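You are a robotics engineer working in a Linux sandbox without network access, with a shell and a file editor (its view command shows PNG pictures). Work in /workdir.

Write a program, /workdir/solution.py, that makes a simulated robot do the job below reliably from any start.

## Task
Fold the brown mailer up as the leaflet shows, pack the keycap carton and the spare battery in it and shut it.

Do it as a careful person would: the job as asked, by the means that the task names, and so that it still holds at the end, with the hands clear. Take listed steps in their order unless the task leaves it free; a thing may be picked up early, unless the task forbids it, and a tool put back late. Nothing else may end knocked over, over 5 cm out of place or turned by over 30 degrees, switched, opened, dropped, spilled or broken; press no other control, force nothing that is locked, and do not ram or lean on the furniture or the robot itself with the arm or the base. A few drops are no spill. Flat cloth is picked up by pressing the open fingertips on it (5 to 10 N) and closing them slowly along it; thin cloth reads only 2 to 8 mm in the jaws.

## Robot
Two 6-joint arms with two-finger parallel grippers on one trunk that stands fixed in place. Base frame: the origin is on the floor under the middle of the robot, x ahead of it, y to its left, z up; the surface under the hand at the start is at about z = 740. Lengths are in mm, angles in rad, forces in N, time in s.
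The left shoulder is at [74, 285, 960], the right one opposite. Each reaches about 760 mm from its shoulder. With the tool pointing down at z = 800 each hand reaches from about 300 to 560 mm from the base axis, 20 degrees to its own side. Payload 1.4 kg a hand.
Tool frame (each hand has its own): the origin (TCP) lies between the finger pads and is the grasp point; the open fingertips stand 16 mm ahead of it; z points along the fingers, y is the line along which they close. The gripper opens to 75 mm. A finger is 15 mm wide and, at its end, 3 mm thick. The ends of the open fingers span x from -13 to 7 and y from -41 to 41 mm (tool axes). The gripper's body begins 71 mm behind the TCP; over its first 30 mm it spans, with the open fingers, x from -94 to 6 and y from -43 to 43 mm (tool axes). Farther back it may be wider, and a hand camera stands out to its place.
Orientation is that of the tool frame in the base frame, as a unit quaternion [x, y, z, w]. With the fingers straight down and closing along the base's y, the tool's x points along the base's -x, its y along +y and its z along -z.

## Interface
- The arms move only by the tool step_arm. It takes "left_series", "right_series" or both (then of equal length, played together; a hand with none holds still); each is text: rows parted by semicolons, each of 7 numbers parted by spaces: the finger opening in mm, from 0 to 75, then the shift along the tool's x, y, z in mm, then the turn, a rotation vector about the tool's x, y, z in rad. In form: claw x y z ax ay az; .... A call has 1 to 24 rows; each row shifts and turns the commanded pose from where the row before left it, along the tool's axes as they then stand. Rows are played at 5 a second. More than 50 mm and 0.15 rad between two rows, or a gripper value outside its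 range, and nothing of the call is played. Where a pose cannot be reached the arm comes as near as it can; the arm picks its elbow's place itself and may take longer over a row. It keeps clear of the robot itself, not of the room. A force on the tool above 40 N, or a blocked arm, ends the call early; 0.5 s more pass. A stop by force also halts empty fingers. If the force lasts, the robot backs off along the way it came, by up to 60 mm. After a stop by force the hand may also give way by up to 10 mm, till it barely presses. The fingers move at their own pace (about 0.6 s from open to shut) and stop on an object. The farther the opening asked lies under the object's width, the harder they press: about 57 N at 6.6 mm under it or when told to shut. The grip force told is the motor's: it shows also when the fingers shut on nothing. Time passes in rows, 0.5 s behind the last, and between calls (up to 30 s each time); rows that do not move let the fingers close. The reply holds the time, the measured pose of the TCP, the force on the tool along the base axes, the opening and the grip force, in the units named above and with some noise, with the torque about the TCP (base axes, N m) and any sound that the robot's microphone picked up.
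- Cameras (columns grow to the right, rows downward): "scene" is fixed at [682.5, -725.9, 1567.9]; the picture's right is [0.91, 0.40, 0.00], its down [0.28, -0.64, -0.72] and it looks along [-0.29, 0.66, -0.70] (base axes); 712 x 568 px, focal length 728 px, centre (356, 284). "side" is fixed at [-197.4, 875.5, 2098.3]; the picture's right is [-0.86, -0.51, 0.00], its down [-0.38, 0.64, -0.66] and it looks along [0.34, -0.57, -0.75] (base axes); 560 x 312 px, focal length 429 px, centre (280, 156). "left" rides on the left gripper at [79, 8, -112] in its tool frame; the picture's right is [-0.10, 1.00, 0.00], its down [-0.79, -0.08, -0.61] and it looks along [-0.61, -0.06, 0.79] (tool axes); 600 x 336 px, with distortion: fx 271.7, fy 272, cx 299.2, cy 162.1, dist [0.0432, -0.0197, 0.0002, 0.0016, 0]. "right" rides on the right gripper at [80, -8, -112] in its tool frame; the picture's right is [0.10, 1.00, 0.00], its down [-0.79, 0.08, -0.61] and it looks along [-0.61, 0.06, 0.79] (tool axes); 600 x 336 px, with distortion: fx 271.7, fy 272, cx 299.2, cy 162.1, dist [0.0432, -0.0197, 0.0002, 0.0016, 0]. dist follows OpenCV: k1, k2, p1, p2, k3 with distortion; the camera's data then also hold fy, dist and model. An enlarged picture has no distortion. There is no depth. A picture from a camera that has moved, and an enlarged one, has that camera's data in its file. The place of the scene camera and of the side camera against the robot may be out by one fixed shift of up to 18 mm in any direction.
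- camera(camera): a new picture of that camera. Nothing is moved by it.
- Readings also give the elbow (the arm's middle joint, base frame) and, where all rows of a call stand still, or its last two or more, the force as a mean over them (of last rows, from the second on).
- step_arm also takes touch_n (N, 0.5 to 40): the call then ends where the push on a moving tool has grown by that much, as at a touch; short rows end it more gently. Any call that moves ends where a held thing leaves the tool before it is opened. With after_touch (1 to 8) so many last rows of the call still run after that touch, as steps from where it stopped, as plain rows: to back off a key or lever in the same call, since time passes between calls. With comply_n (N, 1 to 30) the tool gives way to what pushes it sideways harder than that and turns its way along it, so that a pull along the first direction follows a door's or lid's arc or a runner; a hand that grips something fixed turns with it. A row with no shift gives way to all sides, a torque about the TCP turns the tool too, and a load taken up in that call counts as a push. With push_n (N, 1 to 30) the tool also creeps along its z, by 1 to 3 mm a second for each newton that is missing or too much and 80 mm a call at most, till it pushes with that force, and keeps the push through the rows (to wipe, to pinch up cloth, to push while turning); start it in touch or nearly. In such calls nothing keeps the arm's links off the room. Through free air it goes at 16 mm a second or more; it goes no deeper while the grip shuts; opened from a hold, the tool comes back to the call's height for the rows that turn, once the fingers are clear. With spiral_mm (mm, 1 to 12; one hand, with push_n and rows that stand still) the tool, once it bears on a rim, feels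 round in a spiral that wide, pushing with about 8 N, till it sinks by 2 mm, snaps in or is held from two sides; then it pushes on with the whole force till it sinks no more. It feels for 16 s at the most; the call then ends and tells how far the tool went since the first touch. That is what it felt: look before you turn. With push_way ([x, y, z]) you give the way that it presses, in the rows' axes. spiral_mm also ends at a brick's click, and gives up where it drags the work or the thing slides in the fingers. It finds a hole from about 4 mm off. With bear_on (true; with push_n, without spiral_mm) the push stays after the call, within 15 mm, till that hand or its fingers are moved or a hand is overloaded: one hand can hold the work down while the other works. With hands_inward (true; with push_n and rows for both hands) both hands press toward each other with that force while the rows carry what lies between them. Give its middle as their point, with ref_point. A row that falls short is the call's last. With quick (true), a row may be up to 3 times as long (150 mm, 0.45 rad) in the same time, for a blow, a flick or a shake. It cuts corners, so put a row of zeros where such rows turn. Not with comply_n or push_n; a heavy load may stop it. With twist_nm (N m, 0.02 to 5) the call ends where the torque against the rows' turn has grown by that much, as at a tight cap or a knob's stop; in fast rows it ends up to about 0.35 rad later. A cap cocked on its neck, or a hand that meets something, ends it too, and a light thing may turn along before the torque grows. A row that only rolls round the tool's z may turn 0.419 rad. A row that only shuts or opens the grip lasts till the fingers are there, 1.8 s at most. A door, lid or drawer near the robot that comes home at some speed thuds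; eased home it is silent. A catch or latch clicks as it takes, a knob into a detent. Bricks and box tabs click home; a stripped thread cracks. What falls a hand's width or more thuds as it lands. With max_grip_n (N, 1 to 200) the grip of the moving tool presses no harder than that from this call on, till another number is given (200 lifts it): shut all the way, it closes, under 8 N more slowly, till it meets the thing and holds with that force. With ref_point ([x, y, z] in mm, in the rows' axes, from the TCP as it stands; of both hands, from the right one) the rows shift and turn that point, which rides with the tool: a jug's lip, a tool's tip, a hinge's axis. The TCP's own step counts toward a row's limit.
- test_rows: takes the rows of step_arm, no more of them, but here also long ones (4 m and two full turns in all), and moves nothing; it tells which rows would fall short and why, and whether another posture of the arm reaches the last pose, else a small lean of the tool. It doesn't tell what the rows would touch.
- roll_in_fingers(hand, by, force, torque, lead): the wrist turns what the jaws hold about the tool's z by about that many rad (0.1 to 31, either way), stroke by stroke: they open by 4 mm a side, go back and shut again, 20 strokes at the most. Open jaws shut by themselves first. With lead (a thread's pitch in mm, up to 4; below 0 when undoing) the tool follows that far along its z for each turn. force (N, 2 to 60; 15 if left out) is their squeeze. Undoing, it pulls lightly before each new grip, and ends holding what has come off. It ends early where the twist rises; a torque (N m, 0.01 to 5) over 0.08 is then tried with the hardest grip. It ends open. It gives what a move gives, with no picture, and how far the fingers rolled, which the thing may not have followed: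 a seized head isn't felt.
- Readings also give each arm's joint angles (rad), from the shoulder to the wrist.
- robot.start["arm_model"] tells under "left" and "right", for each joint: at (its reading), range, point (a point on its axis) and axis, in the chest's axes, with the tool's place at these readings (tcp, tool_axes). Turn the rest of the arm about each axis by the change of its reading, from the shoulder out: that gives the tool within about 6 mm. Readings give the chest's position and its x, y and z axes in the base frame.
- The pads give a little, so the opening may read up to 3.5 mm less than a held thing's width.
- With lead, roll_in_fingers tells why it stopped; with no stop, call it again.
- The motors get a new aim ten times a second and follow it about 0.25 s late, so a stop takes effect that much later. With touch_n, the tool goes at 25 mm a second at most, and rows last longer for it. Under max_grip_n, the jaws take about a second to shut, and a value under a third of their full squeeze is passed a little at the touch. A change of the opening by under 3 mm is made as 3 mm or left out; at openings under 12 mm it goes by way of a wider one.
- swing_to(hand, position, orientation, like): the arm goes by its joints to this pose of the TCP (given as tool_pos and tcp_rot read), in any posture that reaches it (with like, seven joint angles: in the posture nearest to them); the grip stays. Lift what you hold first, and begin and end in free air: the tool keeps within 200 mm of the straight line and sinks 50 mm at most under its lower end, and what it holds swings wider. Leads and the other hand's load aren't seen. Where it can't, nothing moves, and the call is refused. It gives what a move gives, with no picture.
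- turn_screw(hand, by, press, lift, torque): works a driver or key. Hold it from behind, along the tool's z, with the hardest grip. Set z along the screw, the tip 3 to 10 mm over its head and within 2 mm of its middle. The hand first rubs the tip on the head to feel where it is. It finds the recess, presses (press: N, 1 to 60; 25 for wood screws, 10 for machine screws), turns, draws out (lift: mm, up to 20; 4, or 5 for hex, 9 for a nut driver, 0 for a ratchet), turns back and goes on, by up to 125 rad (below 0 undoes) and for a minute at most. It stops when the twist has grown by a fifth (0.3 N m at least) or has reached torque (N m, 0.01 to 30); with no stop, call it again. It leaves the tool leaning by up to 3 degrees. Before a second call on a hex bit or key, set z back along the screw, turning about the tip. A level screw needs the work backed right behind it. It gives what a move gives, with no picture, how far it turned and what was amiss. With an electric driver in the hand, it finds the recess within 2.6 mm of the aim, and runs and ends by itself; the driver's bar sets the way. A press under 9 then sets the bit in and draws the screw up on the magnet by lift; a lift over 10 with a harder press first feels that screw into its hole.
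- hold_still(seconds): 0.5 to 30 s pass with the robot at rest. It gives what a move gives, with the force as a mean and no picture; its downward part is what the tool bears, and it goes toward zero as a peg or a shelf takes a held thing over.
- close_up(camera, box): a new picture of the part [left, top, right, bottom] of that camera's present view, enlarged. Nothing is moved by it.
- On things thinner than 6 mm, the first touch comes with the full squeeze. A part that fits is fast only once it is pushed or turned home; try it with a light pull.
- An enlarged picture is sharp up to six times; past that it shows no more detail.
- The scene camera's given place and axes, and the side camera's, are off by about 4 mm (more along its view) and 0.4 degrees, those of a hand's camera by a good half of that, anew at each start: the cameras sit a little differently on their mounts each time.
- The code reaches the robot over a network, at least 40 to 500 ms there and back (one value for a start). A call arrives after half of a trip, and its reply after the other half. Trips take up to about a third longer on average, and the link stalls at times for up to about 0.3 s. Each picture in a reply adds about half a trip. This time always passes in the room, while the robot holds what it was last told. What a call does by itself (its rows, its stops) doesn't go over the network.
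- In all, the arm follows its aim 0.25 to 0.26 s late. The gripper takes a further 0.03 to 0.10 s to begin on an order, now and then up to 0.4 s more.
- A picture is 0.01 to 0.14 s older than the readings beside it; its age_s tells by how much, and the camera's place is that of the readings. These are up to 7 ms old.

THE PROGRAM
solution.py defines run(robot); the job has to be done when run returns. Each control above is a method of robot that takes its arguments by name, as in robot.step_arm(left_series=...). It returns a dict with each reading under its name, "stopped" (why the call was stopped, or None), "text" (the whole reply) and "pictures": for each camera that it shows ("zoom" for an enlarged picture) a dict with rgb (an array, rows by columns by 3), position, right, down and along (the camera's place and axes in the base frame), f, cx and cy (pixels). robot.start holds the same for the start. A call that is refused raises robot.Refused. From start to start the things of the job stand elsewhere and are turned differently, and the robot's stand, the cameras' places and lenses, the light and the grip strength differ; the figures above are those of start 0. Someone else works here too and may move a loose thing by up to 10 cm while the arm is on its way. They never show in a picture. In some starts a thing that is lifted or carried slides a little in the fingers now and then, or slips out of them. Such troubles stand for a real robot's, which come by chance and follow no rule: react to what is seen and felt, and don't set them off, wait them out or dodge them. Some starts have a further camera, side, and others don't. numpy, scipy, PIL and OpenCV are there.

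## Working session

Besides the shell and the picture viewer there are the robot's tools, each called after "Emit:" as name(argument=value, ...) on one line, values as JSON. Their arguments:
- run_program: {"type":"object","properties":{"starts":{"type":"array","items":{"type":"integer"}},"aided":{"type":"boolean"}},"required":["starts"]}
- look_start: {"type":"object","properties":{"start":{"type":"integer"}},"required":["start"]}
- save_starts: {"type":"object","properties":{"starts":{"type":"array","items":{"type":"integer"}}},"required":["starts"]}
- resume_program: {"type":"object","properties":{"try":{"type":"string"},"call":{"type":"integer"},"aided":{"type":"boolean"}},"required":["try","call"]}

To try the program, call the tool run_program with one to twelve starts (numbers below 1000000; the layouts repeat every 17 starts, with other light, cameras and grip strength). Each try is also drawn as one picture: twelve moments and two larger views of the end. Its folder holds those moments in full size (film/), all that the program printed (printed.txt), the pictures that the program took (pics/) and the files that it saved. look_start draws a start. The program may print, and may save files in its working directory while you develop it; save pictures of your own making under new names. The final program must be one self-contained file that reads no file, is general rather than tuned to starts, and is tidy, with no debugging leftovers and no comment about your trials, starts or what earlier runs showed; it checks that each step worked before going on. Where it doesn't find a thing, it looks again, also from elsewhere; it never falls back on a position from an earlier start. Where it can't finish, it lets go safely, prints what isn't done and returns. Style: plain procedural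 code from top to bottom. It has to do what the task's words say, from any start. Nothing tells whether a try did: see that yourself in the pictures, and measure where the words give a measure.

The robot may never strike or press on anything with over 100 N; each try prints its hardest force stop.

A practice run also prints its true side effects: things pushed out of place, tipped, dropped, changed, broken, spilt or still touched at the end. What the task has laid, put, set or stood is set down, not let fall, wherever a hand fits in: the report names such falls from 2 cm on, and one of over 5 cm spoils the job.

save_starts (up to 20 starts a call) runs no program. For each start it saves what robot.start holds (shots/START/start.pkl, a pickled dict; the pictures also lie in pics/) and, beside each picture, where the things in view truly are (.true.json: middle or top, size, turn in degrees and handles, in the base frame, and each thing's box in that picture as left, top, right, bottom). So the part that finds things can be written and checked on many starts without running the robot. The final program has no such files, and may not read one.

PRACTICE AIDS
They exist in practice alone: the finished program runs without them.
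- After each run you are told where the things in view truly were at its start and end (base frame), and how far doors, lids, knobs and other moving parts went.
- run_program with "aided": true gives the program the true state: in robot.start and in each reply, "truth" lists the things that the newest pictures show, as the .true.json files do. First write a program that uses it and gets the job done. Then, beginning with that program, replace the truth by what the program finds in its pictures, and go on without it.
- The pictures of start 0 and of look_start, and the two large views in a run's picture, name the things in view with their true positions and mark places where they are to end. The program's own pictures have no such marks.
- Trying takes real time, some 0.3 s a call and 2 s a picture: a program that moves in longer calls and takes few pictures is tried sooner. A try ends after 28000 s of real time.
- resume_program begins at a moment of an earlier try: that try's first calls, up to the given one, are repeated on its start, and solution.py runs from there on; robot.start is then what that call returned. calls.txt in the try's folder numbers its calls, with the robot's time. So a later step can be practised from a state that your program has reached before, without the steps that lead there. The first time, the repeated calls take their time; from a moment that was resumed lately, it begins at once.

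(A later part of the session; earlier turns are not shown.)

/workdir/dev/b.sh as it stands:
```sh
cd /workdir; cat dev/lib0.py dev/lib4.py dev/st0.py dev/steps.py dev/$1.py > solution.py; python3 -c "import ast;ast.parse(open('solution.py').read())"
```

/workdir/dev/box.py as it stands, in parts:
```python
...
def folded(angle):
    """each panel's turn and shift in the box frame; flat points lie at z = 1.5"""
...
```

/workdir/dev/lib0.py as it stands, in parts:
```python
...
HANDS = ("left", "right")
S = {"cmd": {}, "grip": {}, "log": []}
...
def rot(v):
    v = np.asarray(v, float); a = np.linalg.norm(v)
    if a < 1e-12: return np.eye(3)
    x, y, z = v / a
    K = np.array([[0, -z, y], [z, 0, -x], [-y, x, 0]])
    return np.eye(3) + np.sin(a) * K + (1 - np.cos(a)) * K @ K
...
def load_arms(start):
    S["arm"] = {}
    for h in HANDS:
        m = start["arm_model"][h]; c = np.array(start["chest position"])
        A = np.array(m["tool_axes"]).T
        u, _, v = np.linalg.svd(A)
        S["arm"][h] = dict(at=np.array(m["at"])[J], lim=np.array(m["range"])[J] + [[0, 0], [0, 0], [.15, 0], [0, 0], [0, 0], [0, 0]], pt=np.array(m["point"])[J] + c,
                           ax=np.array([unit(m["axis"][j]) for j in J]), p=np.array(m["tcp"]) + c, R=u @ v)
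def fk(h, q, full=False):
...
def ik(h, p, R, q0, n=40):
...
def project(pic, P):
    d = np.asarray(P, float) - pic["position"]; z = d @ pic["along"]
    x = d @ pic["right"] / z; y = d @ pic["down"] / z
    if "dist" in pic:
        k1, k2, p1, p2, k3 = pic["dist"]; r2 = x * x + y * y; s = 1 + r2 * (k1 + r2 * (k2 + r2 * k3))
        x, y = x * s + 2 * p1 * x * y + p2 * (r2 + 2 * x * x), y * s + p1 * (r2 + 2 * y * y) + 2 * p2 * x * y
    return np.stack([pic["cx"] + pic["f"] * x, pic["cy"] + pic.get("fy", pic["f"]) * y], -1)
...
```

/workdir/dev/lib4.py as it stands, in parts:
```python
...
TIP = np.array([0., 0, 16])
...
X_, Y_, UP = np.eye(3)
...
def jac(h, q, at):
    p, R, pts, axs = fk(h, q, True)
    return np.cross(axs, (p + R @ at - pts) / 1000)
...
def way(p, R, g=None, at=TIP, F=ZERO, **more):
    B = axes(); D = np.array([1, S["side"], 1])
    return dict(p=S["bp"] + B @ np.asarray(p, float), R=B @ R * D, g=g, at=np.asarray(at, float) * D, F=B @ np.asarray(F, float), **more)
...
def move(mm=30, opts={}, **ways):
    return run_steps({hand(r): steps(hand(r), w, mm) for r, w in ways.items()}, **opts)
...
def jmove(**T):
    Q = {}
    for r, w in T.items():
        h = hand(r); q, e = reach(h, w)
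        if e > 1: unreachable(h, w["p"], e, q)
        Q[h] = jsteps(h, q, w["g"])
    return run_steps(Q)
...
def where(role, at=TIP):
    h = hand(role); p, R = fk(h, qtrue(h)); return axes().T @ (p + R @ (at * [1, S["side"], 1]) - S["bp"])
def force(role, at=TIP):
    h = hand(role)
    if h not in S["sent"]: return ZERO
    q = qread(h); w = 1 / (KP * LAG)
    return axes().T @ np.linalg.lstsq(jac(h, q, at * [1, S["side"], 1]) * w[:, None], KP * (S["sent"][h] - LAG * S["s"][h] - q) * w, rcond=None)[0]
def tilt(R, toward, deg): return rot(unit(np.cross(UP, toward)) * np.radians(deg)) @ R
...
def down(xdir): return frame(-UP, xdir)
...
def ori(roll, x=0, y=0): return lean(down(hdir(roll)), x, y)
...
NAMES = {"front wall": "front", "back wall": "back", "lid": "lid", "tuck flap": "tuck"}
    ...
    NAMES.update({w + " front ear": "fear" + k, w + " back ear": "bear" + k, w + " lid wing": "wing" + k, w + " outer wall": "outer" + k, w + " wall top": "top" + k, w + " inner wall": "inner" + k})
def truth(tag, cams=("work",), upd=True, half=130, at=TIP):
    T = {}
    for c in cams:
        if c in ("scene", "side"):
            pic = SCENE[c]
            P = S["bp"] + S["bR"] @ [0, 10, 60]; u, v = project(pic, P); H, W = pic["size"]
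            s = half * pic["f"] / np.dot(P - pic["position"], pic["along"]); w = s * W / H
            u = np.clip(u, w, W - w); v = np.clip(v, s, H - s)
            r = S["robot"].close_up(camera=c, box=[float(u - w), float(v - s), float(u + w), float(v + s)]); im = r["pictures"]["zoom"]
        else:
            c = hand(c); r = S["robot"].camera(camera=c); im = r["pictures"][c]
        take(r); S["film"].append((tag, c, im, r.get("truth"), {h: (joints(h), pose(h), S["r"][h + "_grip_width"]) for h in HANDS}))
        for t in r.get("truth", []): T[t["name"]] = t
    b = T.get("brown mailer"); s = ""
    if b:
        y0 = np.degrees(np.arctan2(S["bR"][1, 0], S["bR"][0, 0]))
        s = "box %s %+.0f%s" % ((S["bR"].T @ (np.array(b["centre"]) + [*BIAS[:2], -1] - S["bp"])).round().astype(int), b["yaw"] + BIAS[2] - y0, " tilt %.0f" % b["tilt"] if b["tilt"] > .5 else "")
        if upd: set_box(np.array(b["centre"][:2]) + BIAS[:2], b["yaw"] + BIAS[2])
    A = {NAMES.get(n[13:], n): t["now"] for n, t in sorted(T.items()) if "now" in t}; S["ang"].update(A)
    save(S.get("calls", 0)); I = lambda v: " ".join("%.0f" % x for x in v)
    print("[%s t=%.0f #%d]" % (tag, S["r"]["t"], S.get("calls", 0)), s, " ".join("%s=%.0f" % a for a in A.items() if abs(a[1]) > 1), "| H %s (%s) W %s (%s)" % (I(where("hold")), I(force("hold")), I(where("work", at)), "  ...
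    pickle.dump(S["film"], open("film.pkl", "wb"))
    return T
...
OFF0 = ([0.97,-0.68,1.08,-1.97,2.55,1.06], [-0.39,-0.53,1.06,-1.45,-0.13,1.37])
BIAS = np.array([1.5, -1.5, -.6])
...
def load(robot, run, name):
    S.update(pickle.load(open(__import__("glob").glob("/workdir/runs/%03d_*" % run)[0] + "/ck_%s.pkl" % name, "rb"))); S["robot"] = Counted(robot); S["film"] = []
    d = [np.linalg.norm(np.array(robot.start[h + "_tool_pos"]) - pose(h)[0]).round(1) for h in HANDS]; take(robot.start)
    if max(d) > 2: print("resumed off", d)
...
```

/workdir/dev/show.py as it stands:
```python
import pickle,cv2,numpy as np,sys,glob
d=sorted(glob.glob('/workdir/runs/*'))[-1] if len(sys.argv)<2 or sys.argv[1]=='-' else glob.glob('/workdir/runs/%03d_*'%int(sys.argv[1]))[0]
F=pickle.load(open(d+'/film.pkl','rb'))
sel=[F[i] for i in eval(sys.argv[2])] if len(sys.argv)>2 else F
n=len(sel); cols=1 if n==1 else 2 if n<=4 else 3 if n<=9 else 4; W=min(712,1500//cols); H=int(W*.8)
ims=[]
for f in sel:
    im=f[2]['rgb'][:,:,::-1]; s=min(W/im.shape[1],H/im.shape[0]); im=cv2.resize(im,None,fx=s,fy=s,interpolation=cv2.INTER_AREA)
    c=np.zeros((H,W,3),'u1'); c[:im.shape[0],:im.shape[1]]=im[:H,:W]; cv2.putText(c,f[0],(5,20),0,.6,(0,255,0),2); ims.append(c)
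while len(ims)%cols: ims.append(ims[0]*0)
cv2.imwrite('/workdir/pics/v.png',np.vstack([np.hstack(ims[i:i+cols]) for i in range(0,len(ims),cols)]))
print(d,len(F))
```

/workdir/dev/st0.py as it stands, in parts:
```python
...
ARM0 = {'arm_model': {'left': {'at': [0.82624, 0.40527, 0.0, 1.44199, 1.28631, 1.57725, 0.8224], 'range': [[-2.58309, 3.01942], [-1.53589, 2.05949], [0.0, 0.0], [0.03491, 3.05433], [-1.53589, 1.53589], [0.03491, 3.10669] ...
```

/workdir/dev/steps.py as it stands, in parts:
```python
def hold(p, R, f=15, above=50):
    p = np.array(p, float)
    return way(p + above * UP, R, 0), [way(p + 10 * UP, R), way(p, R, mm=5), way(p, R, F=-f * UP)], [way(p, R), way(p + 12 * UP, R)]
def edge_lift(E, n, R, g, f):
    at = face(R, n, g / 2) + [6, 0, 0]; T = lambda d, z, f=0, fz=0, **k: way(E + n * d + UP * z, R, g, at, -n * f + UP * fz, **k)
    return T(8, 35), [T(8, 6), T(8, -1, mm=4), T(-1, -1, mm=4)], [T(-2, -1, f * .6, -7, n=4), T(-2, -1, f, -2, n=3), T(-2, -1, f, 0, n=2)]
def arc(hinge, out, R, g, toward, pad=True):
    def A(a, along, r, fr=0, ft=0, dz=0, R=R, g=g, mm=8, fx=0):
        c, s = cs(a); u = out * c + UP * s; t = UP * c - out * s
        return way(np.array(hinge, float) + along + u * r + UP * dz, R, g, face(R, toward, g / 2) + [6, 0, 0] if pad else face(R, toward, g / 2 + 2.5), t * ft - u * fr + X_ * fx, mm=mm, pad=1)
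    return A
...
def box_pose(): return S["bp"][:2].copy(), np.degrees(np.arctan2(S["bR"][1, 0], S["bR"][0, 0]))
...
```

Emit:
resume_program(try="038_start0", call=12, aided=true)

```text
start 0: the program ran to its end; ended at 26 s after 2 calls; force stops 0; side effects: spares box is still touched; spares box front is still touched; picture: runs/040_start0/film.png
truly, at the start (base frame, mm): brown mailer middle [357.0, -96.0, 741.0], turned -88.0 degrees; keycap carton middle [335.0, -398.0, 748.0], turned -5.0 degrees; brown mailer inside top [361.0, -96.0, 743.0], turned -88.0 degrees; spare battery middle [322.0, 237.0, 749.0], turned -27.0 degrees; brown mailer left front ear middle [271.0, 10.0, 741.0], turned to -0.0 degrees (shut 90.0, open 0.0); brown mailer left outer wall middle [354.0, 23.0, 741.0], turned to -0.0 degrees (shut 90.0, open 0.0); brown mailer left wall top middle [353.0, 56.0, 741.0], turned to 0.0 degrees (shut 90.0, open 0.0); brown mailer left inner wall middle [352.0, 90.0, 741.0], turned to 0.0 degrees (shut 90.0, open 0.0); brown mailer front wall middle [273.0, -99.0, 741.0], turned to 0.0 degrees (shut 90.0, open 0.0); brown mailer left back ear middle [437.0, 15.0, 741.0], turned to 0.0 degrees (shut 90.0, open 0.0); brown mailer back wall middle [442.0, -94.0, 741.0], turned to -0.0 degrees (shut 90.0, open 0.0); brown mailer right front ear middle [277.0, -207.0, 741.0], turned to -0.0 degrees (shut 90.0, open 0.0); brown mailer left lid wing middle [522.0, 8.0, 741.0], turned to 0.0 degrees (shut 90.0, open 0.0); brown mailer right outer wall middle [360.0, -215.0, 741.0], turned to -0.0 degrees (shut 90.0, open 0.0); brown mailer lid middle [524.0, -92.0, 741.0], turned to -0.0 degrees (shut 90.0, open 0.0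); brown mailer right back ear middle [443.0, -203.0, 741.0], turned to 0.0 degrees (shut 90.0, open 0.0)
truly, at the end (base frame, mm): brown mailer middle [340.0, -64.0, 741.0], turned -93.0 degrees; keycap carton middle [335.0, -398.0, 748.0], turned -5.0 degrees; brown mailer inside top [344.0, -64.0, 743.0], turned -93.0 degrees; spare battery middle [322.0, 237.0, 749.0], turned -27.0 degrees; brown mailer front wall middle [256.0, -59.0, 742.0], turned to 0.1 degrees (shut 90.0, open 0.0); brown mailer back wall middle [424.0, -69.0, 741.0], turned to 0.0 degrees (shut 90.0, open 0.0); brown mailer right front ear middle [250.0, -167.0, 742.0], turned to 0.0 degrees (shut 90.0, open 0.0); brown mailer left back ear middle [429.0, 40.0, 742.0], turned to 0.0 degrees (shut 90.0, open 0.0); brown mailer left outer wall middle [347.0, 55.0, 742.0], turned to 0.0 degrees (shut 90.0, open 0.0); brown mailer right outer wall middle [333.0, -182.0, 742.0], turned to 0.0 degrees (shut 90.0, open 0.0); brown mailer lid middle [507.0, -74.0, 742.0], turned to -0.0 degrees (shut 90.0, open 0.0); brown mailer left wall top middle [349.0, 89.0, 742.0], turned to -0.2 degrees (shut 90.0, open 0.0); brown mailer right back ear middle [416.0, -177.0, 742.0], turned to 0.0 degrees (shut 90.0, open 0.0); brown mailer right wall top middle [331.0, -216.0, 742.0], turned to -0.1 degrees (shut 90.0, open 0.0); brown mailer left lid wing middle [513.0, 25.0, 742.0], turned to 0.0 degrees (shut 90.0, open 0.0); brown mailer left front ear middle [264.0, 50.0, 742.0], turned to 0.0 degrees (shut 90.0, open 0.0)
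truly, parts that move: brown mailer left front ear turns from 90 (shut) to 0 (open) degrees: -0 at the start, -0 to -0 on the way, 0 at the end; brown mailer left outer wall turns from 90 (shut) to 0 (open) degrees: -0 at the start, -0 to -0 on the way, 0 at the end; brown mailer left wall top turns from 90 (shut) to 0 (open) degrees: 0 at the start, -0.2 to 0 on the way, -0.2 at the end; brown mailer left inner wall turns from 90 (shut) to 0 (open) degrees: 0 at the start, 0 to 0.2 on the way, 0.2 at the end; brown mailer front wall turns from 90 (shut) to 0 (open) degrees: 0 at the start, 0 to 0.1 on the way, 0.1 at the end; brown mailer left back ear turns from 90 (shut) to 0 (open) degrees: 0 at the start, 0 to 0 on the way, 0 at the end; brown mailer back wall turns from 90 (shut) to 0 (open) degrees: -0 at the start, -0 to -0 on the way, 0 at the end; brown mailer right front ear turns from 90 (shut) to 0 (open) degrees: -0 at the start, -0 to -0 on the way, 0 at the end
[x t=25 #8] box [1 0 0] +1  | H -16 32 -0 (0 0 0) W 50 -110 1 (0.0 0.0 0.0)
   other finger [ 48.9 -48.1   7.2] tip [  49.7 -109.9    1.5] 62.6
```

```bash
cd /workdir; python3 dev/show.py - "[0,1]"
```

```text
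/workdir/runs/040_start0 2
```

View /workdir/pics/v.png

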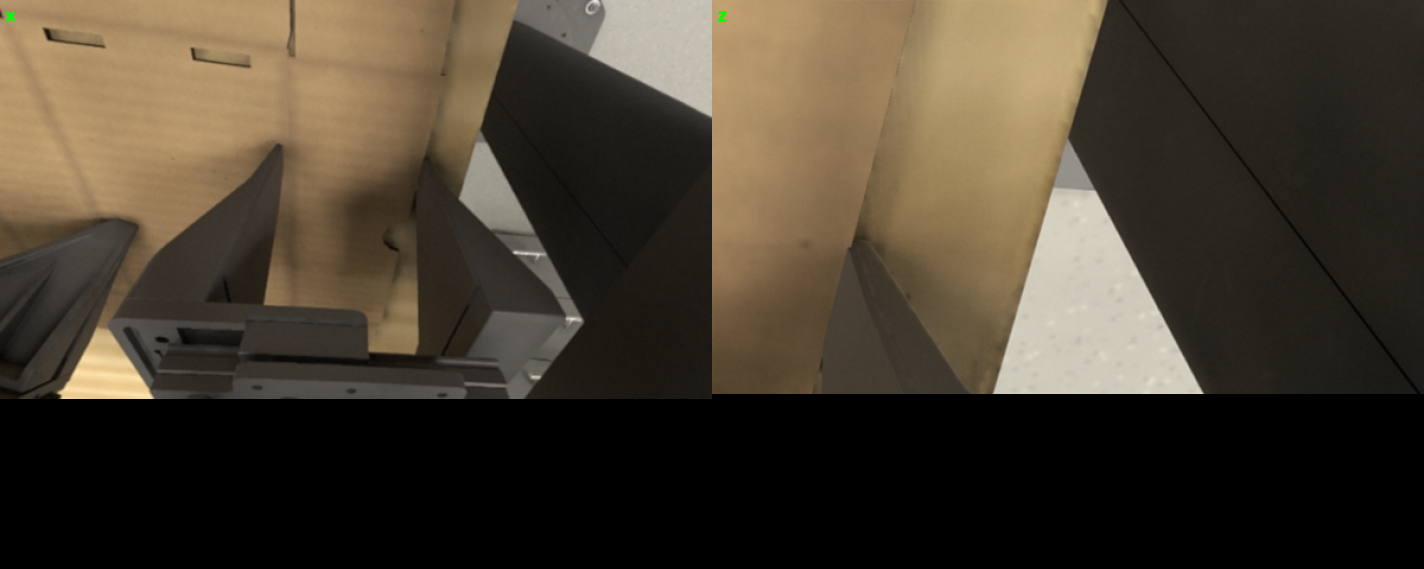

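```bash
cd /workdir; cat dev/vis0.py; echo ------; cat dev/a4.py; echo ------; cat dev/a5.py; echo -----; cat dev/a6.py
```

```text
import cv2
from scipy.ndimage import map_coordinates
HALF = [(0,-103.6),(5.5,-105),(9.3,-109),(10.8,-114.7),(86,-114.7),(86,-112.9),(109.8,-111.4),(135,-97),(135,-60.4),(131.8,-57),(131.8,-55.4),
        (150.3,-55.4),(150.5,-51.6),(215.3,-48.4),(215.3,-38),(218,-36),(218,-21),(215.3,-19),(215.3,19),(218,21),(218,36),(215.3,38),(215.3,48.4),(150.5,51.6),(150.3,55.4),
        (131.8,55.4),(131.8,57),(135,60.4),(135,97),(109.8,111.4),(86,112.9),(86,116),(78,116),(78,118),(86,119.5),(94,123.5),(102,130),(110,138.5),(120,150.5),(129,162.3),(129,195.2),(78.2,213.3),(77.8,220.3),
        (73,220.3),(73,252),(71.3,261),(66.5,268.5),(59,273.5),(50,275.3),(0,275.3)]
OUT = np.array(HALF + [(-x, y) for x, y in HALF[-2:0:-1]], float)
def outline_samples(step=5):
    P, N = [], []
    for a, b in zip(OUT, np.roll(OUT, -1, 0)):
        L = np.linalg.norm(b - a)
        if L < 6: continue
        n = max(1, int(L / step)); t = (b - a) / L
        for k in range(n): P.append([*(a + (b - a) * (k + .5) / n), 3]); N.append([t[1], -t[0], 0])
    return np.array(P), np.array(N)
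def lookup(img, uv):
    sh = uv.shape[:-1]; m = uv.reshape(1, -1, 2).astype("f4")
    if m.shape[1] > 30000: 
        k = (-m.shape[1]) % 1000; m = np.concatenate([m, m[:, :k]], 1).reshape(-1, 1000, 2)
    o = cv2.remap(img, m[..., 0] - .5, m[..., 1] - .5, cv2.INTER_LINEAR, borderMode=cv2.BORDER_REPLICATE)
    return o.reshape(-1, *img.shape[2:])[:int(np.prod(sh))].reshape(*sh, *img.shape[2:])
------
exec(open('dev/lib0.py').read()); exec(open('dev/vis0.py').read())
from scipy.optimize import least_squares
from scipy.ndimage import gaussian_filter1d
s=pickle.load(open('shots/0/start.pkl','rb')); load_arms(s)
C=pickle.load(open('runs/006_start0/cal.pkl','rb'))
bp=np.array([357.2,-96.3,740]); bR=rot([0,0,np.radians(-88.3)])
P,N=outline_samples(4)
# slots and gaps: dark features
ex=[];en=[]
for sx in (-1,1):
  for sy in (-1,1):
    for y in (21,26,31,36): ex+=[[sx*79.6,sy*y,3],[sx*84.3,sy*y,3]]; en+=[[sx,0,0],[-sx,0,0]]
    ex+=[[sx*82,sy*17.2,3],[sx*82,sy*39.8,3]]; en+=[[0,sy,0],[0,-sy,0]]
P=np.r_[P,ex];N=np.r_[N,en]
Pw=P@bR.T+bp; Nw=N@bR.T
def moved(pic,x,c):
    R=rot(x[3:]); o=dict(pic); o['position']=c+R@(pic['position']-c)+x[:3]
    for k in ('right','down','along'): o[k]=R@pic[k]
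    return o
ims=[];res=[]
for h,qc,q,(p,R),pic in C:
    lg=np.log(pic['rgb'].astype('f4')+8); g=cv2.GaussianBlur(lg,(0,0),.7)
    feat=np.dstack([g.mean(2),6*(g[...,0]-g[...,1]),4*(g[...,1]-g[...,2])]).astype('f4')
    hand=cv2.morphologyEx((pic['rgb'].max(2)<85).astype('u1'),cv2.MORPH_OPEN,np.ones((7,7))); hand=cv2.dilate(hand,np.ones((9,9))).astype('f4')
    x=np.zeros(6); c=p+R[:,2]*16
    x[3:]=np.radians([1,-2.3,1.2] if h=='left' else [0,-.8,-1.4])
    for sg in (4,4,3,3,2,2,1.5,1,1,.7,.7):
        rng_=np.ceil(3*sg)
        pc=moved(pic,x,c); uv=project(pc,Pw); T=np.cross([0,0,1],Nw); t=project(pc,Pw+T)-uv; t/=np.linalg.norm(t,axis=1)[:,None]
        n=np.c_[t[:,1],-t[:,0]]; n*=np.sign(((project(pc,Pw+Nw)-uv)*n).sum(1))[:,None]
        d=Pw-pc['position']; cosang=(d@pc['along'])/np.linalg.norm(d,axis=1)
        ok=(cosang>.55)&(uv[:,0]>4)&(uv[:,0]<596)&(uv[:,1]>4)&(uv[:,1]<332)
        o=np.arange(-rng_-1,rng_+1.1,.5); pts=uv[:,None]+o[None,:,None]*n[:,None]
        pr=sum(lookup(feat,pts+k*t[:,None]) for k in (-2,0,2))/3; hm=lookup(hand,pts)
        dd=pr[:,4:]-pr[:,:-4]; oo=o[2:-2]
        face=((Nw*d).sum(1)<0)[:,None]
        sc=np.where(face,np.maximum(-dd[...,0],0),np.maximum(-dd[...,1]+.5*dd[...,0],0))
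        sc=sc*(hm[:,2:-2]<.1); sc=(sc/(sc.max(1,keepdims=True)+.05))**3
        w=sc*np.exp(-.5*(oo/sg)**2); W=w.sum(1); ok&=(hm[:,len(o)//2]<.1)
        off=(w*oo).sum(1)/(W+1e-9); wt=np.sqrt(W/(W+.3))
        tgt=uv+off[:,None]*n
        f=lambda x: np.r_[((project(moved(pic,x,c),Pw[ok])-tgt[ok])*n[ok]).sum(1)*wt[ok],x[:3]/20,x[3:]/.2]
        r=least_squares(f,x,loss='soft_l1',f_scale=sg/2,x_scale=[1,1,1,.005,.005,.005]); x=r.x
    cov=np.linalg.inv(r.jac.T@r.jac)*.5**2
    print(h,ok.sum(),'%.2f'%np.mean(wt[ok]),'tip err',x[:3],'sd',np.sqrt(np.diag(cov))[:3],'rot',np.degrees(x[3:]),'q',np.round(np.degrees(q)),np.degrees(qc-q))
    res.append((h,qc,q,p,R,x,cov))
pickle.dump(res,open('dev/cal0.pkl','wb'))
------
exec(open('dev/lib0.py').read())
from scipy.optimize import least_squares
np.set_printoptions(precision=2)
s=pickle.load(open('shots/0/start.pkl','rb')); load_arms(s)
res=pickle.load(open('dev/cal0.pkl','rb')); del res[19]
def grav(h,q):
    p,R,pts,axs=fk(h,q,True)
    ms=[(1,1.2,(pts[1]+pts[2])/2),(2,1.0,(pts[2]+pts[3])/2),(3,.4,pts[3]),(4,.4,pts[4]),(5,.7,pts[5]+R[:,2]*30)]
    return np.array([sum(m*9.81e-3*np.dot(axs[j],np.cross(c-pts[j],[0,0,-1])) for k,m,c in ms if k>=j) for j in range(6)])
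for name,use in (('offs',[0]),('offs+cam',[0,3]),('offs+sag+cam',[0,1,3]),('offs+sag+back+cam',[0,1,2,3]),('offs+back+cam',[0,2,3])):
    def pred(x,h,qc,q):
        k=HANDS.index(h); y=x[k*24:k*24+24].reshape(4,6)*np.array([[i in use] for i in range(4)])
        p0,R0=fk(h,q); p,R=fk(h,q+np.radians(y[0]+y[1]*grav(h,q)+y[2]*np.tanh(np.degrees(qc-q)/.2)))
        p=p+R@y[3,:3]; R=R@rot(np.radians(y[3,3:]))
        return np.r_[p+R[:,2]*16-p0-R0[:,2]*16+np.r_[x[48:50],0]+np.cross([0,0,np.radians(x[50])],p-[357,-96,0]),rotvec(R@R0.T)+[0,0,np.radians(x[50])]]
    def f(x):
        r=[(pred(x,h,qc,q)-e)/np.r_[.5,.5,.5,.002,.002,.002] for h,qc,q,p,R,e,cov in res]
        pr=np.r_[[2]*6,[.3]*6,[.3]*6,[2,2,2,.4,.4,.4]]
        return np.r_[np.concatenate(r),x[:48]/np.r_[pr,pr],x[48:]/.4]
    r=least_squares(f,np.zeros(51)); e=r.fun[:len(res)*6].reshape(-1,6)*np.r_[.5,.5,.5,[np.degrees(.002)]*3]
    print(name,'rms',e.std(0),'max',abs(e).max(0)); print(r.x[:24].reshape(4,6)[use]); print(r.x[24:48].reshape(4,6)[use],r.x[48:])
print(grav('left',res[0][2]),grav('left',res[2][2]))
-----
exec(open('dev/lib0.py').read())
import glob
np.set_printoptions(precision=3)
st=pickle.load(open('shots/0/start.pkl','rb')); load_arms(st)
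L=[]
for f in ['runs/011_start0/log.pkl','runs/012_start0/log.pkl']: L+=pickle.load(open(f,'rb'))
D=[];T=[];Q=[]
for h,ok,cmd,ps,q,F,M in L:
    if not ok: continue
    qc,e=ik(h,cmd[0],cmd[1],q); qm,e2=ik(h,ps[0],ps[1],q)
    if e>1: continue
    p,R,pts,axs=fk(h,qm,True)
    tau=np.cross(axs,(p-pts)/1000)@np.array(F)+axs@np.array(M)
    D.append(qc-qm);T.append(tau);Q.append(qm)
D=np.array(D);T=np.array(T);Q=np.array(Q)
for j in range(6):
    A=np.c_[T[:,j],np.ones(len(D))]
    c=np.linalg.lstsq(A,D[:,j],rcond=None)[0]; r=D[:,j]-A@c
    print(j,'Kp',-1/c[0],'off deg',np.degrees(c[1]),'res deg',np.degrees(r.std()),'range deg',np.degrees([D[:,j].min(),D[:,j].max()]),'tau',T[:,j].min(),T[:,j].max())
import cv2
im=np.full((600,900,3),255,'u1')
for j in range(6):
    x=np.degrees(D[:,j]);y=T[:,j]
    for a,b in zip(x,y):
        cv2.circle(im,(int(j%3*300+150+a/np.abs(x).max()*140),int(j//3*300+150-b/np.abs(y).max()*140)),2,(0,0,0),-1)
    cv2.putText(im,'%.1fdeg %.2fNm'%(np.abs(x).max(),np.abs(y).max()),(j%3*300+5,j//3*300+15),0,.5,(0,0,255))
    cv2.line(im,(j%3*300,j//3*300+150),(j%3*300+300,j//3*300+150),(200,200,200));cv2.line(im,(j%3*300+150,j//3*300),(j%3*300+150,j//3*300+300),(200,200,200))
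cv2.imwrite('pics/v.png',im)
print(st['arm_model']['left'])
```

```bash
cd /workdir; cat > dev/vis1.py <<'E'
import cv2
from scipy.optimize import least_squares
SLOTS = [[(sx * x, sy * y) for x, y in ((79.6, 17.2), (84.3, 17.2), (84.3, 39.8), (79.6, 39.8))][::-sx * sy] for sx in (-1, 1) for sy in (-1, 1)]
def panel_table():
    """points along every panel's rim with their outward directions, and a 1 mm mask of its face"""
    table = {}
    for n, (parent, at, out, outline) in PANELS.items():
        creases = [PANELS[m][1:3] for m in PANELS if m == n and parent or PANELS[m][0] == n]
        P, N, C = [], [], []
        for ring in [outline] + (SLOTS if n == "base" else []):
            ring = np.array(ring, float)
            for a, b in zip(ring, np.roll(ring, -1, 0)):
                L = np.linalg.norm(b - a)
                if L < 4: continue
                t = (b - a) / L; k = max(1, int(L / 4))
                crease = any(abs((a - c) @ o) + abs((b - c) @ o) < .5 for c, o in creases)
                for i in range(k): P.append([*(a + (b - a) * (i + .5) / k), 1.5]); N.append([t[1], -t[0], 0]); C.append(crease)
        mask = np.zeros((420, 460), "u1"); cv2.fillPoly(mask, [np.round((np.array(outline) + [230, 130]) * 8).astype("i4")], 1, shift=3)
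        table[n] = (np.array(P), np.array(N, float), np.array(C), mask)
    return table
RIMS = panel_table()
def placed(box, angle):
    R = rot([0, 0, np.radians(box[2])]); p = np.array([box[0], box[1], 740.])
    return {n: (R @ Q, R @ t + p) for n, (Q, t) in folded(angle).items()}
def hidden(T, eye, P, margin=4.):
    out = np.zeros(len(P), bool); D = P - eye; L = np.linalg.norm(D, axis=1)
    for n, (Q, t) in T.items():
        e = Q.T @ (eye - t) - [0, 0, 1.5]; d = D @ Q
        s = -e[2] / np.where(abs(d[:, 2]) < 1e-6, 1e-6, d[:, 2]); u = np.clip(e[:2] + s[:, None] * d[:, :2] + [230.5, 130.5], 0, [459, 419]).astype(int)
        out |= (s > 0) & ((1 - s) * L > margin) & (abs(e[2] + d[:, 2]) > 1.6) & (RIMS[n][3][u[:, 1], u[:, 0]] > 0)
    return out
def rim_points(T, eye, names=None):
    """the card's cut edges that can be seen from eye: panel, flat point, flat direction along the edge, kind"""
    ids, P, D, K = [], [], [], []
    for i, n in enumerate(PANELS):
        if names is not None and n not in names: continue
        p, nn, crease, _ = RIMS[n]; Q, t = T[n]; e = Q.T @ (eye - t); near = np.sign(e[2] - 1.5)
        facing = ((e - p) * nn).sum(1) > 0
        for side, use in ((near, ~crease), (-near, ~crease & facing)):
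            ids += [i] * use.sum(); P.append(p[use] + [0, 0, 1.5 * side]); D.append(np.cross(UP, nn[use])); K.append((facing[use] * (1 if side == near else 2)))
    ids, P, D, K = np.array(ids), np.vstack(P), np.vstack(D), np.concatenate(K)
    ok = ~hidden(T, eye, to_world(T, ids, P))
    return ids[ok], P[ok], D[ok], K[ok]
def to_world(T, ids, P):
    Q = np.array([T[n][0] for n in PANELS]); t = np.array([T[n][1] for n in PANELS])
    return np.einsum("nij,nj->ni", Q[ids], P) + t[ids]
def lookup(img, uv):
    m = uv.reshape(-1, 2).astype("f4") - .5; n = len(m); m = np.vstack([m, np.zeros((-n % 500, 2), "f4")]).reshape(-1, 500, 2)
    o = cv2.remap(img, m[..., 0], m[..., 1], cv2.INTER_LINEAR, borderMode=cv2.BORDER_REPLICATE)
    return o.reshape(-1, *img.shape[2:])[:n].reshape(*uv.shape[:-1], *img.shape[2:])
def prepare(pic):
    rgb = pic["rgb"].astype("f4"); g = cv2.GaussianBlur(np.log(rgb + 8), (0, 0), .7)
    pic["feat"] = np.dstack([g.mean(2), 6 * (g[..., 0] - g[..., 1]), 4 * (g[..., 1] - g[..., 2])]).astype("f4")
    dark = cv2.morphologyEx((rgb.max(2) < 85).astype("u1"), cv2.MORPH_OPEN, np.ones((7, 7)))
    pic["arm"] = cv2.dilate(dark, np.ones((9, 9))).astype("f4")
    return pic
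def shifted(pic, x, about):
    R = rot(np.radians(x[3:])); o = dict(pic); o["position"] = about + R @ (pic["position"] - about) + x[:3]
    for k in ("right", "down", "along"): o[k] = R @ pic[k]
    return o
def in_view(pic, P, uv):
    d = P - pic["position"]; H, W = pic["rgb"].shape[:2]
    return (d @ pic["along"] > .55 * np.linalg.norm(d, axis=1)) & (uv[:, 0] > 4) & (uv[:, 0] < W - 4) & (uv[:, 1] > 4) & (uv[:, 1] < H - 4)
def match(pic, T, sg):
    """where the picture shows an edge near each of the model's, within about sg pixels"""
    ids, P, D, K = rim_points(T, pic["position"]); W = to_world(T, ids, P); uv = project(pic, W)
    ok = in_view(pic, W, uv); ok[ok] = lookup(pic["arm"], uv[ok]) < .1
    ids, P, D, K, uv = ids[ok], P[ok], D[ok], K[ok], uv[ok]
    t = project(pic, to_world(T, ids, P + D)) - uv; t /= np.linalg.norm(t, axis=1)[:, None] + 1e-9; n = np.c_[t[:, 1], -t[:, 0]]
    o = np.arange(-np.ceil(3 * sg) - 1, np.ceil(3 * sg) + 1.1, .5); pts = uv[:, None] + o[None, :, None] * n[:, None]
    pr = sum(lookup(pic["feat"], pts + k * t[:, None]) for k in (-2, 0, 2)) / 3
    sc = np.linalg.norm(pr[:, 4:] - pr[:, :-4], axis=2) * (lookup(pic["arm"], pts[:, 2:-2]) < .1); o = o[2:-2]
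    sc = np.minimum(sc, .5) ** 2; sc = (sc / (sc.max(1, keepdims=True) + .01)) ** 1.5
    w = sc * np.exp(-.5 * (o / sg) ** 2); tot = w.sum(1)
    return ids, P, n, uv + ((w * o).sum(1) / (tot + 1e-9))[:, None] * n, np.sqrt(tot / (tot + .3))
def draw(pic, T, scale=2):
    im = cv2.resize(np.ascontiguousarray(pic["rgb"][:, :, ::-1]), None, fx=scale, fy=scale, interpolation=cv2.INTER_CUBIC)
    ids, P, D, K = rim_points(T, pic["position"]); W = to_world(T, ids, P); uv = project(pic, W); ok = in_view(pic, W, uv)
    for (u, v), k in zip(uv[ok], K[ok]): cv2.circle(im, (int(u * scale), int(v * scale)), 1, [(0, 255, 0), (255, 0, 0), (0, 0, 255)][k], -1)
    return im
E
cat > dev/a7.py <<'E'
import sys,glob
for f in ('lib0','lib4','st0','box','vis1'): exec(open('/workdir/dev/%s.py'%f).read())
load_arms(ARM0); np.set_printoptions(precision=2)
off={h:np.radians(OFF0[k]) for k,h in enumerate(HANDS)}
def truth_state(tr):
    T={t['name']:t for t in tr}; b=T.get('brown mailer')
    return (np.r_[b['centre'][:2],b['yaw']]+BIAS if b else None), {NAMES.get(n[13:],n):t['now'] for n,t in T.items() if 'now' in t}
def corrected(pic,h,st):
    q,ps,g=st[h]; q=ik(h,*ps,q)[0]; p,R=fk(h,q+off[h]); Q=R@ps[1].T; o=dict(pic)
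    o['position']=p+Q@(np.array(pic['position'])-ps[0])
    for k in ('right','down','along'): o[k]=Q@np.array(pic[k])
    return prepare(o),p,R
if __name__=='__main__':
  ims=[]
  for tag,c,pic,tr,st in pickle.load(open(glob.glob('runs/%03d_*'%int(sys.argv[1]))[0]+'/film.pkl','rb')):
    if c not in HANDS: continue
    box,ang=truth_state(tr); pic,p,R=corrected(pic,c,st); T=placed(box,ang); tip=p+R@[6,31,16] ; x=np.zeros(6)
    for sg in (5,4,4,3,3,2,2,1.5,1,1,.7,.7):
        ids,P,n,tgt,w=match(shifted(pic,x,tip),T,sg); W=to_world(T,ids,P)
        r=least_squares(lambda x:np.r_[((project(shifted(pic,x,tip),W)-tgt)*n).sum(1)*w,x[:3]/20,x[3:]/10],x,loss='soft_l1',f_scale=sg/2); x=r.x
    B=rot([0,0,np.radians(box[2])])
    print(tag,len(w),'%.2f'%w.mean(),'dtip',B.T@x[:3],'rot',B.T@x[3:],'sd',np.sqrt(np.diag(np.linalg.inv(r.jac.T@r.jac)))[:3]*.5,'tip',B.T@(tip+x[:3]-[box[0],box[1],740]))
    ims.append(draw(shifted(pic,x,tip),T))
  cv2.imwrite('pics/v.png',np.vstack([ims[int(i)] for i in sys.argv[2:]]))
E
time python3 dev/a7.py 39 4 8
```

```text
a 68 0.92 dtip [ 0.24 -0.95 -2.81] rot [ 0.15 -0.63 -0.87] sd [0.07 0.14 0.37] tip [  50.18 -126.62    0.37]
b 66 0.92 dtip [ 0.13 -0.65 -2.99] rot [ 0.33 -0.72 -1.  ] sd [0.07 0.14 0.37] tip [  49.24 -126.45   -2.32]
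c 71 0.92 dtip [-0.59 -2.17 -3.  ] rot [ 0.17 -0.66 -0.78] sd [0.06 0.13 0.32] tip [  49.32 -124.32   -2.18]
d 66 0.90 dtip [ 0.   -3.47 -3.98] rot [ 0.54 -0.9  -1.02] sd [0.08 0.15 0.38] tip [  49.21 -121.74   -3.27]
e 73 0.91 dtip [ 2.29 -4.38 -2.85] rot [-0.31 -0.35  0.24] sd [0.08 0.18 0.31] tip [  49.74 -114.72   -1.37]
f4 78 0.87 dtip [ 1.65 -4.11 -1.78] rot [-0.41  1.7  -0.23] sd [0.07 0.14 0.3 ] tip [  49.19 -114.44    1.48]
f8 69 0.88 dtip [ 1.13 -3.52 -3.6 ] rot [ 0.08  1.43 -0.18] sd [0.14 0.16 0.41] tip [  49.55 -113.86    3.27]
f13 87 0.93 dtip [ 1.65 -4.97 -2.72] rot [-0.61 -0.63 -0.08] sd [0.05 0.09 0.31] tip [  49.94 -114.19    8.43]
f18 89 0.93 dtip [ 1.18 -4.6  -3.94] rot [-0.25 -0.67 -0.21] sd [0.08 0.09 0.57] tip [  50.53 -113.51   12.35]
real	0m1.348s
user	0m1.325s
sys	0m0.113s
```

View /workdir/pics/v.png

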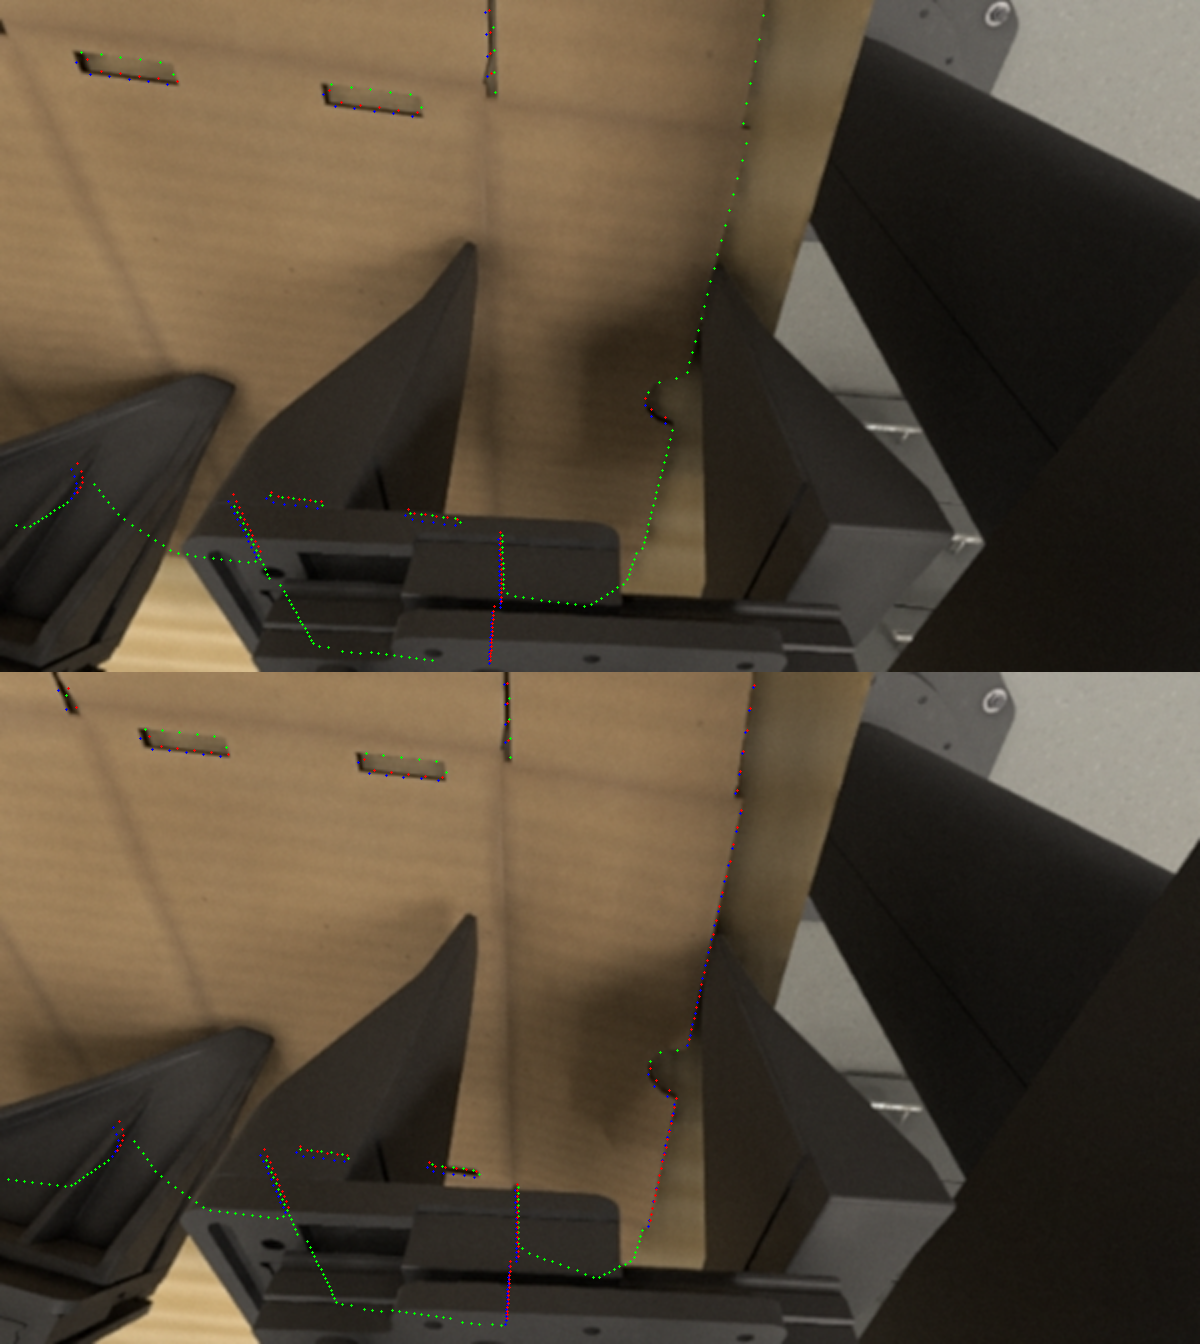

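```bash
cd /workdir; python3 - <<'E'
s=open('dev/lib4.py').read()
s=s.replace('def truth(tag, cams=("work",), upd=True, half=130, at=TIP):','def truth(tag, cams=("work",), upd=True, half=130, at=TIP, quiet=False):')
s=s.replace('    print("[%s t=%.0f #%d]"','    if not quiet: print("[%s t=%.0f #%d]"')
open('dev/lib4.py','w').write(s)
E
cat > dev/e19.py <<'E'
def main(robot):
    load(robot, 38, 7)
    S['side'] = 1
    pts = np.array([[-170, -15, 2.], [170, -15, 2.]]); Rs = [ori(180, -20, 0), ori(0, 20, 0)]
    move(left=[way(pts[0] + 60 * UP, Rs[0], 0)], right=[way(pts[1] + 60 * UP, Rs[1], 0)])
    RH = tilt(down([-.3, -1, 0]), [-1, .3, 0], 35); PH = np.array([-14, 38, 2.]); h0, h1, h2 = hold(PH, RH, 16)
    K = lambda f, n=4: way(PH, RH, F=[0, -f, -16], n=n)
    first = True
    for X in (48, 56, 52):
        for v in range(4):
            ln, g = (-8, 75) if v == 3 else (-5, 62)
            R = ori(0, 0, ln); E = np.array([X, -114.7, 0]); a0, a1, a2 = edge_lift(E, -Y_, R, g, 10.5); at = a0["at"]
            T = lambda d, z, f=0, fz=0, **k: way(E - Y_ * d + UP * z, R, g, at, Y_ * f + UP * fz, **k)
            A = arc([X, -54, 0], -Y_, R, g, -Y_)
            if first: jmove(hold=h0, work=a0); move(hold=h1, work=a1[:1]); first = False
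            move(work=a1)
            if v == 0:
                move(hold=[K(6.5)], work=a2); move(work=[A(a, 0, 58, 10.5, min(4.8, a / 3.5), -1, mm=2) for a in (8, 15)])
            elif v in (1, 3):
                move(hold=[K(1.5, 3)], work=[T(-1, -1, 4, -5, n=3)])
                move(hold=[K(3.5, 3), K(5.5, 3), K(6.5, 3)], work=[dict(A(a, 0, 59, fr, a / 3.5, -1), n=3) for a, fr in ((3, 6), (8, 9), (15, 10.5))])
            else:
                move(hold=[K(3, 4)], work=[T(-2, -1, 8, -9, n=4)])
                move(hold=[K(5, 2), K(6.5, 3)], work=[dict(A(a, 0, 58, fr, a / 3.5, -1), n=n) for a, fr, n in ((6, 8, 2), (15, 10.5, 3))])
            truth("v%d X%d" % (v, X), upd=False, at=at, quiet=True); a = S["ang"]["front"]; w = where("work", at); f = force("work", at); b0 = box_pose()
            move(hold=[K(0)], work=[A(12, 0, 60, 3, 1), A(12, 0, 70)]); truth("rest", quiet=True); b1 = box_pose()
            print("v%d X%d front %.1f tip" % (v, X, a), w, "F", f, "rest %.1f" % S["ang"]["front"], "box", b1[0] - b0[0], round(b1[1] - b0[1]))
E
sh dev/b.sh e19
```

```text
(no output)
```

Emit:
resume_program(try="038_start0", call=7, aided=true)

```text
start 0: the program ran to its end; ended at 105 s after 69 calls; force stops 0; side effects: spares box is still touched; picture: runs/041_start0/film.png
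truly, at the start (base frame, mm): brown mailer middle [357.0, -96.0, 741.0], turned -88.0 degrees; keycap carton middle [335.0, -398.0, 748.0], turned -5.0 degrees; brown mailer inside top [361.0, -96.0, 743.0], turned -88.0 degrees; spare battery middle [322.0, 237.0, 749.0], turned -27.0 degrees; brown mailer left front ear middle [271.0, 10.0, 741.0], turned to -0.0 degrees (shut 90.0, open 0.0); brown mailer left outer wall middle [354.0, 23.0, 741.0], turned to -0.0 degrees (shut 90.0, open 0.0); brown mailer left wall top middle [353.0, 56.0, 741.0], turned to 0.0 degrees (shut 90.0, open 0.0); brown mailer left inner wall middle [352.0, 90.0, 741.0], turned to 0.0 degrees (shut 90.0, open 0.0); brown mailer front wall middle [273.0, -99.0, 741.0], turned to 0.0 degrees (shut 90.0, open 0.0); brown mailer left back ear middle [437.0, 15.0, 741.0], turned to 0.0 degrees (shut 90.0, open 0.0); brown mailer back wall middle [442.0, -94.0, 741.0], turned to -0.0 degrees (shut 90.0, open 0.0); brown mailer right front ear middle [277.0, -207.0, 741.0], turned to -0.0 degrees (shut 90.0, open 0.0); brown mailer left lid wing middle [522.0, 8.0, 741.0], turned to 0.0 degrees (shut 90.0, open 0.0); brown mailer right outer wall middle [360.0, -215.0, 741.0], turned to -0.0 degrees (shut 90.0, open 0.0); brown mailer lid middle [524.0, -92.0, 741.0], turned to -0.0 degrees (shut 90.0, open 0.0); brown mailer right back ear middle [443.0, -203.0, 741.0], turned to 0.0 degrees (shut 90.0, open 0.0)
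truly, at the end (base frame, mm): brown mailer middle [376.0, -73.0, 742.0], turned -72.0 degrees; keycap carton middle [335.0, -398.0, 748.0], turned -5.0 degrees; brown mailer inside top [380.0, -72.0, 743.0], turned -72.0 degrees; spare battery middle [322.0, 237.0, 749.0], turned -27.0 degrees; brown mailer front wall middle [296.0, -99.0, 742.0], turned to -0.3 degrees (shut 90.0, open 0.0); brown mailer back wall middle [456.0, -47.0, 742.0], turned to 0.1 degrees (shut 90.0, open 0.0); brown mailer right front ear middle [331.0, -202.0, 742.0], turned to 0.1 degrees (shut 90.0, open 0.0); brown mailer left back ear middle [421.0, 56.0, 742.0], turned to 0.1 degrees (shut 90.0, open 0.0); brown mailer left outer wall middle [339.0, 40.0, 742.0], turned to 0.0 degrees (shut 90.0, open 0.0); brown mailer right outer wall middle [413.0, -186.0, 742.0], turned to 0.6 degrees (shut 90.0, open 0.0); brown mailer lid middle [535.0, -21.0, 742.0], turned to -0.0 degrees (shut 90.0, open 0.0); brown mailer left wall top middle [328.0, 72.0, 742.0], turned to -0.0 degrees (shut 90.0, open 0.0); brown mailer right back ear middle [489.0, -151.0, 742.0], turned to 0.4 degrees (shut 90.0, open 0.0); brown mailer right wall top middle [423.0, -218.0, 742.0], turned to -0.3 degrees (shut 90.0, open 0.0); brown mailer left front ear middle [263.0, 4.0, 742.0], turned to 0.0 degrees (shut 90.0, open 0.0); brown mailer left lid wing middle [504.0, 73.0, 742.0], turned to 0.0 degrees (shut 90.0, open 0.0)
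truly, parts that move: brown mailer left front ear turns from 90 (shut) to 0 (open) degrees: -0 at the start, -0 to -0 on the way, 0 at the end; brown mailer left outer wall turns from 90 (shut) to 0 (open) degrees: -0 at the start, -0 to 0.6 on the way, 0 at the end; brown mailer left wall top turns from 90 (shut) to 0 (open) degrees: 0 at the start, -0.2 to 0 on the way, -0 at the end; brown mailer left inner wall turns from 90 (shut) to 0 (open) degrees: 0 at the start, 0 to 0.2 on the way, 0.2 at the end; brown mailer front wall turns from 90 (shut) to 0 (open) degrees: 0 at the start, -0.3 to 12.5 on the way, -0.3 at the end; brown mailer left back ear turns from 90 (shut) to 0 (open) degrees: 0 at the start, 0 to 0.1 on the way, 0.1 at the end; brown mailer back wall turns from 90 (shut) to 0 (open) degrees: -0 at the start, -0 to 0.4 on the way, 0.1 at the end; brown mailer right front ear turns from 90 (shut) to 0 (open) degrees: -0 at the start, -0 to 0.1 on the way, 0.1 at the end
v0 X48 front 11.0 tip [  53.9 -105.    13.8] F [-1.3  9.9  1.7] rest -0.0 box [ 2. -2.] 2
v1 X48 front 10.2 tip [  52.4 -105.1   12.9] F [-1.2  9.8  3.1] rest -0.0 box [ 3. -1.] 2
v2 X48 front 9.2 tip [  54.4 -104.8   11.9] F [-1.6  9.5  3.8] rest -0.0 box [ 3. -1.] 2
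v3 X48 front 11.7 tip [  52.9 -105.7   14.4] F [-1.2  9.9  1.9] rest -0.0 box [ 2. -1.] 1
v0 X56 front 11.5 tip [  62.3 -103.5   13.9] F [-1.7  9.6  2.6] rest -0.0 box [ 3. -1.] 2
v1 X56 front 11.9 tip [  60.7 -103.8   13.9] F [-1.5  9.6  3. ] rest -0.0 box [ 3. -1.] 2
v2 X56 front 10.7 tip [  63.1 -102.7   12.9] F [-2.   9.1  3.4] rest -0.0 box [ 4. -1.] 2
v3 X56 front 12.2 tip [  61.6 -103.4   15.2] F [-1.6  9.3  3.3] rest -0.0 box [ 3. -1.] 2
v0 X52 front 12.5 tip [  58.  -102.7   14.8] F [-1.8  9.6  2.6] rest -0.0 box [4. 0.] 2
v1 X52 front 12.2 tip [  58.6 -103.    14.2] F [-2.1  9.4  3.7] rest -0.0 box [ 4. -1.] 2
STOP stopped in row 5 (right hand): the arm was blocked (hand on something outside); the commanded pose is now the measured one []
[halt t=104 #76] box [1 5 1] +3  | H -10 30 5 (-1 -7 -16) W 48 -88 17 (-1.0 11.1 0.8)
```

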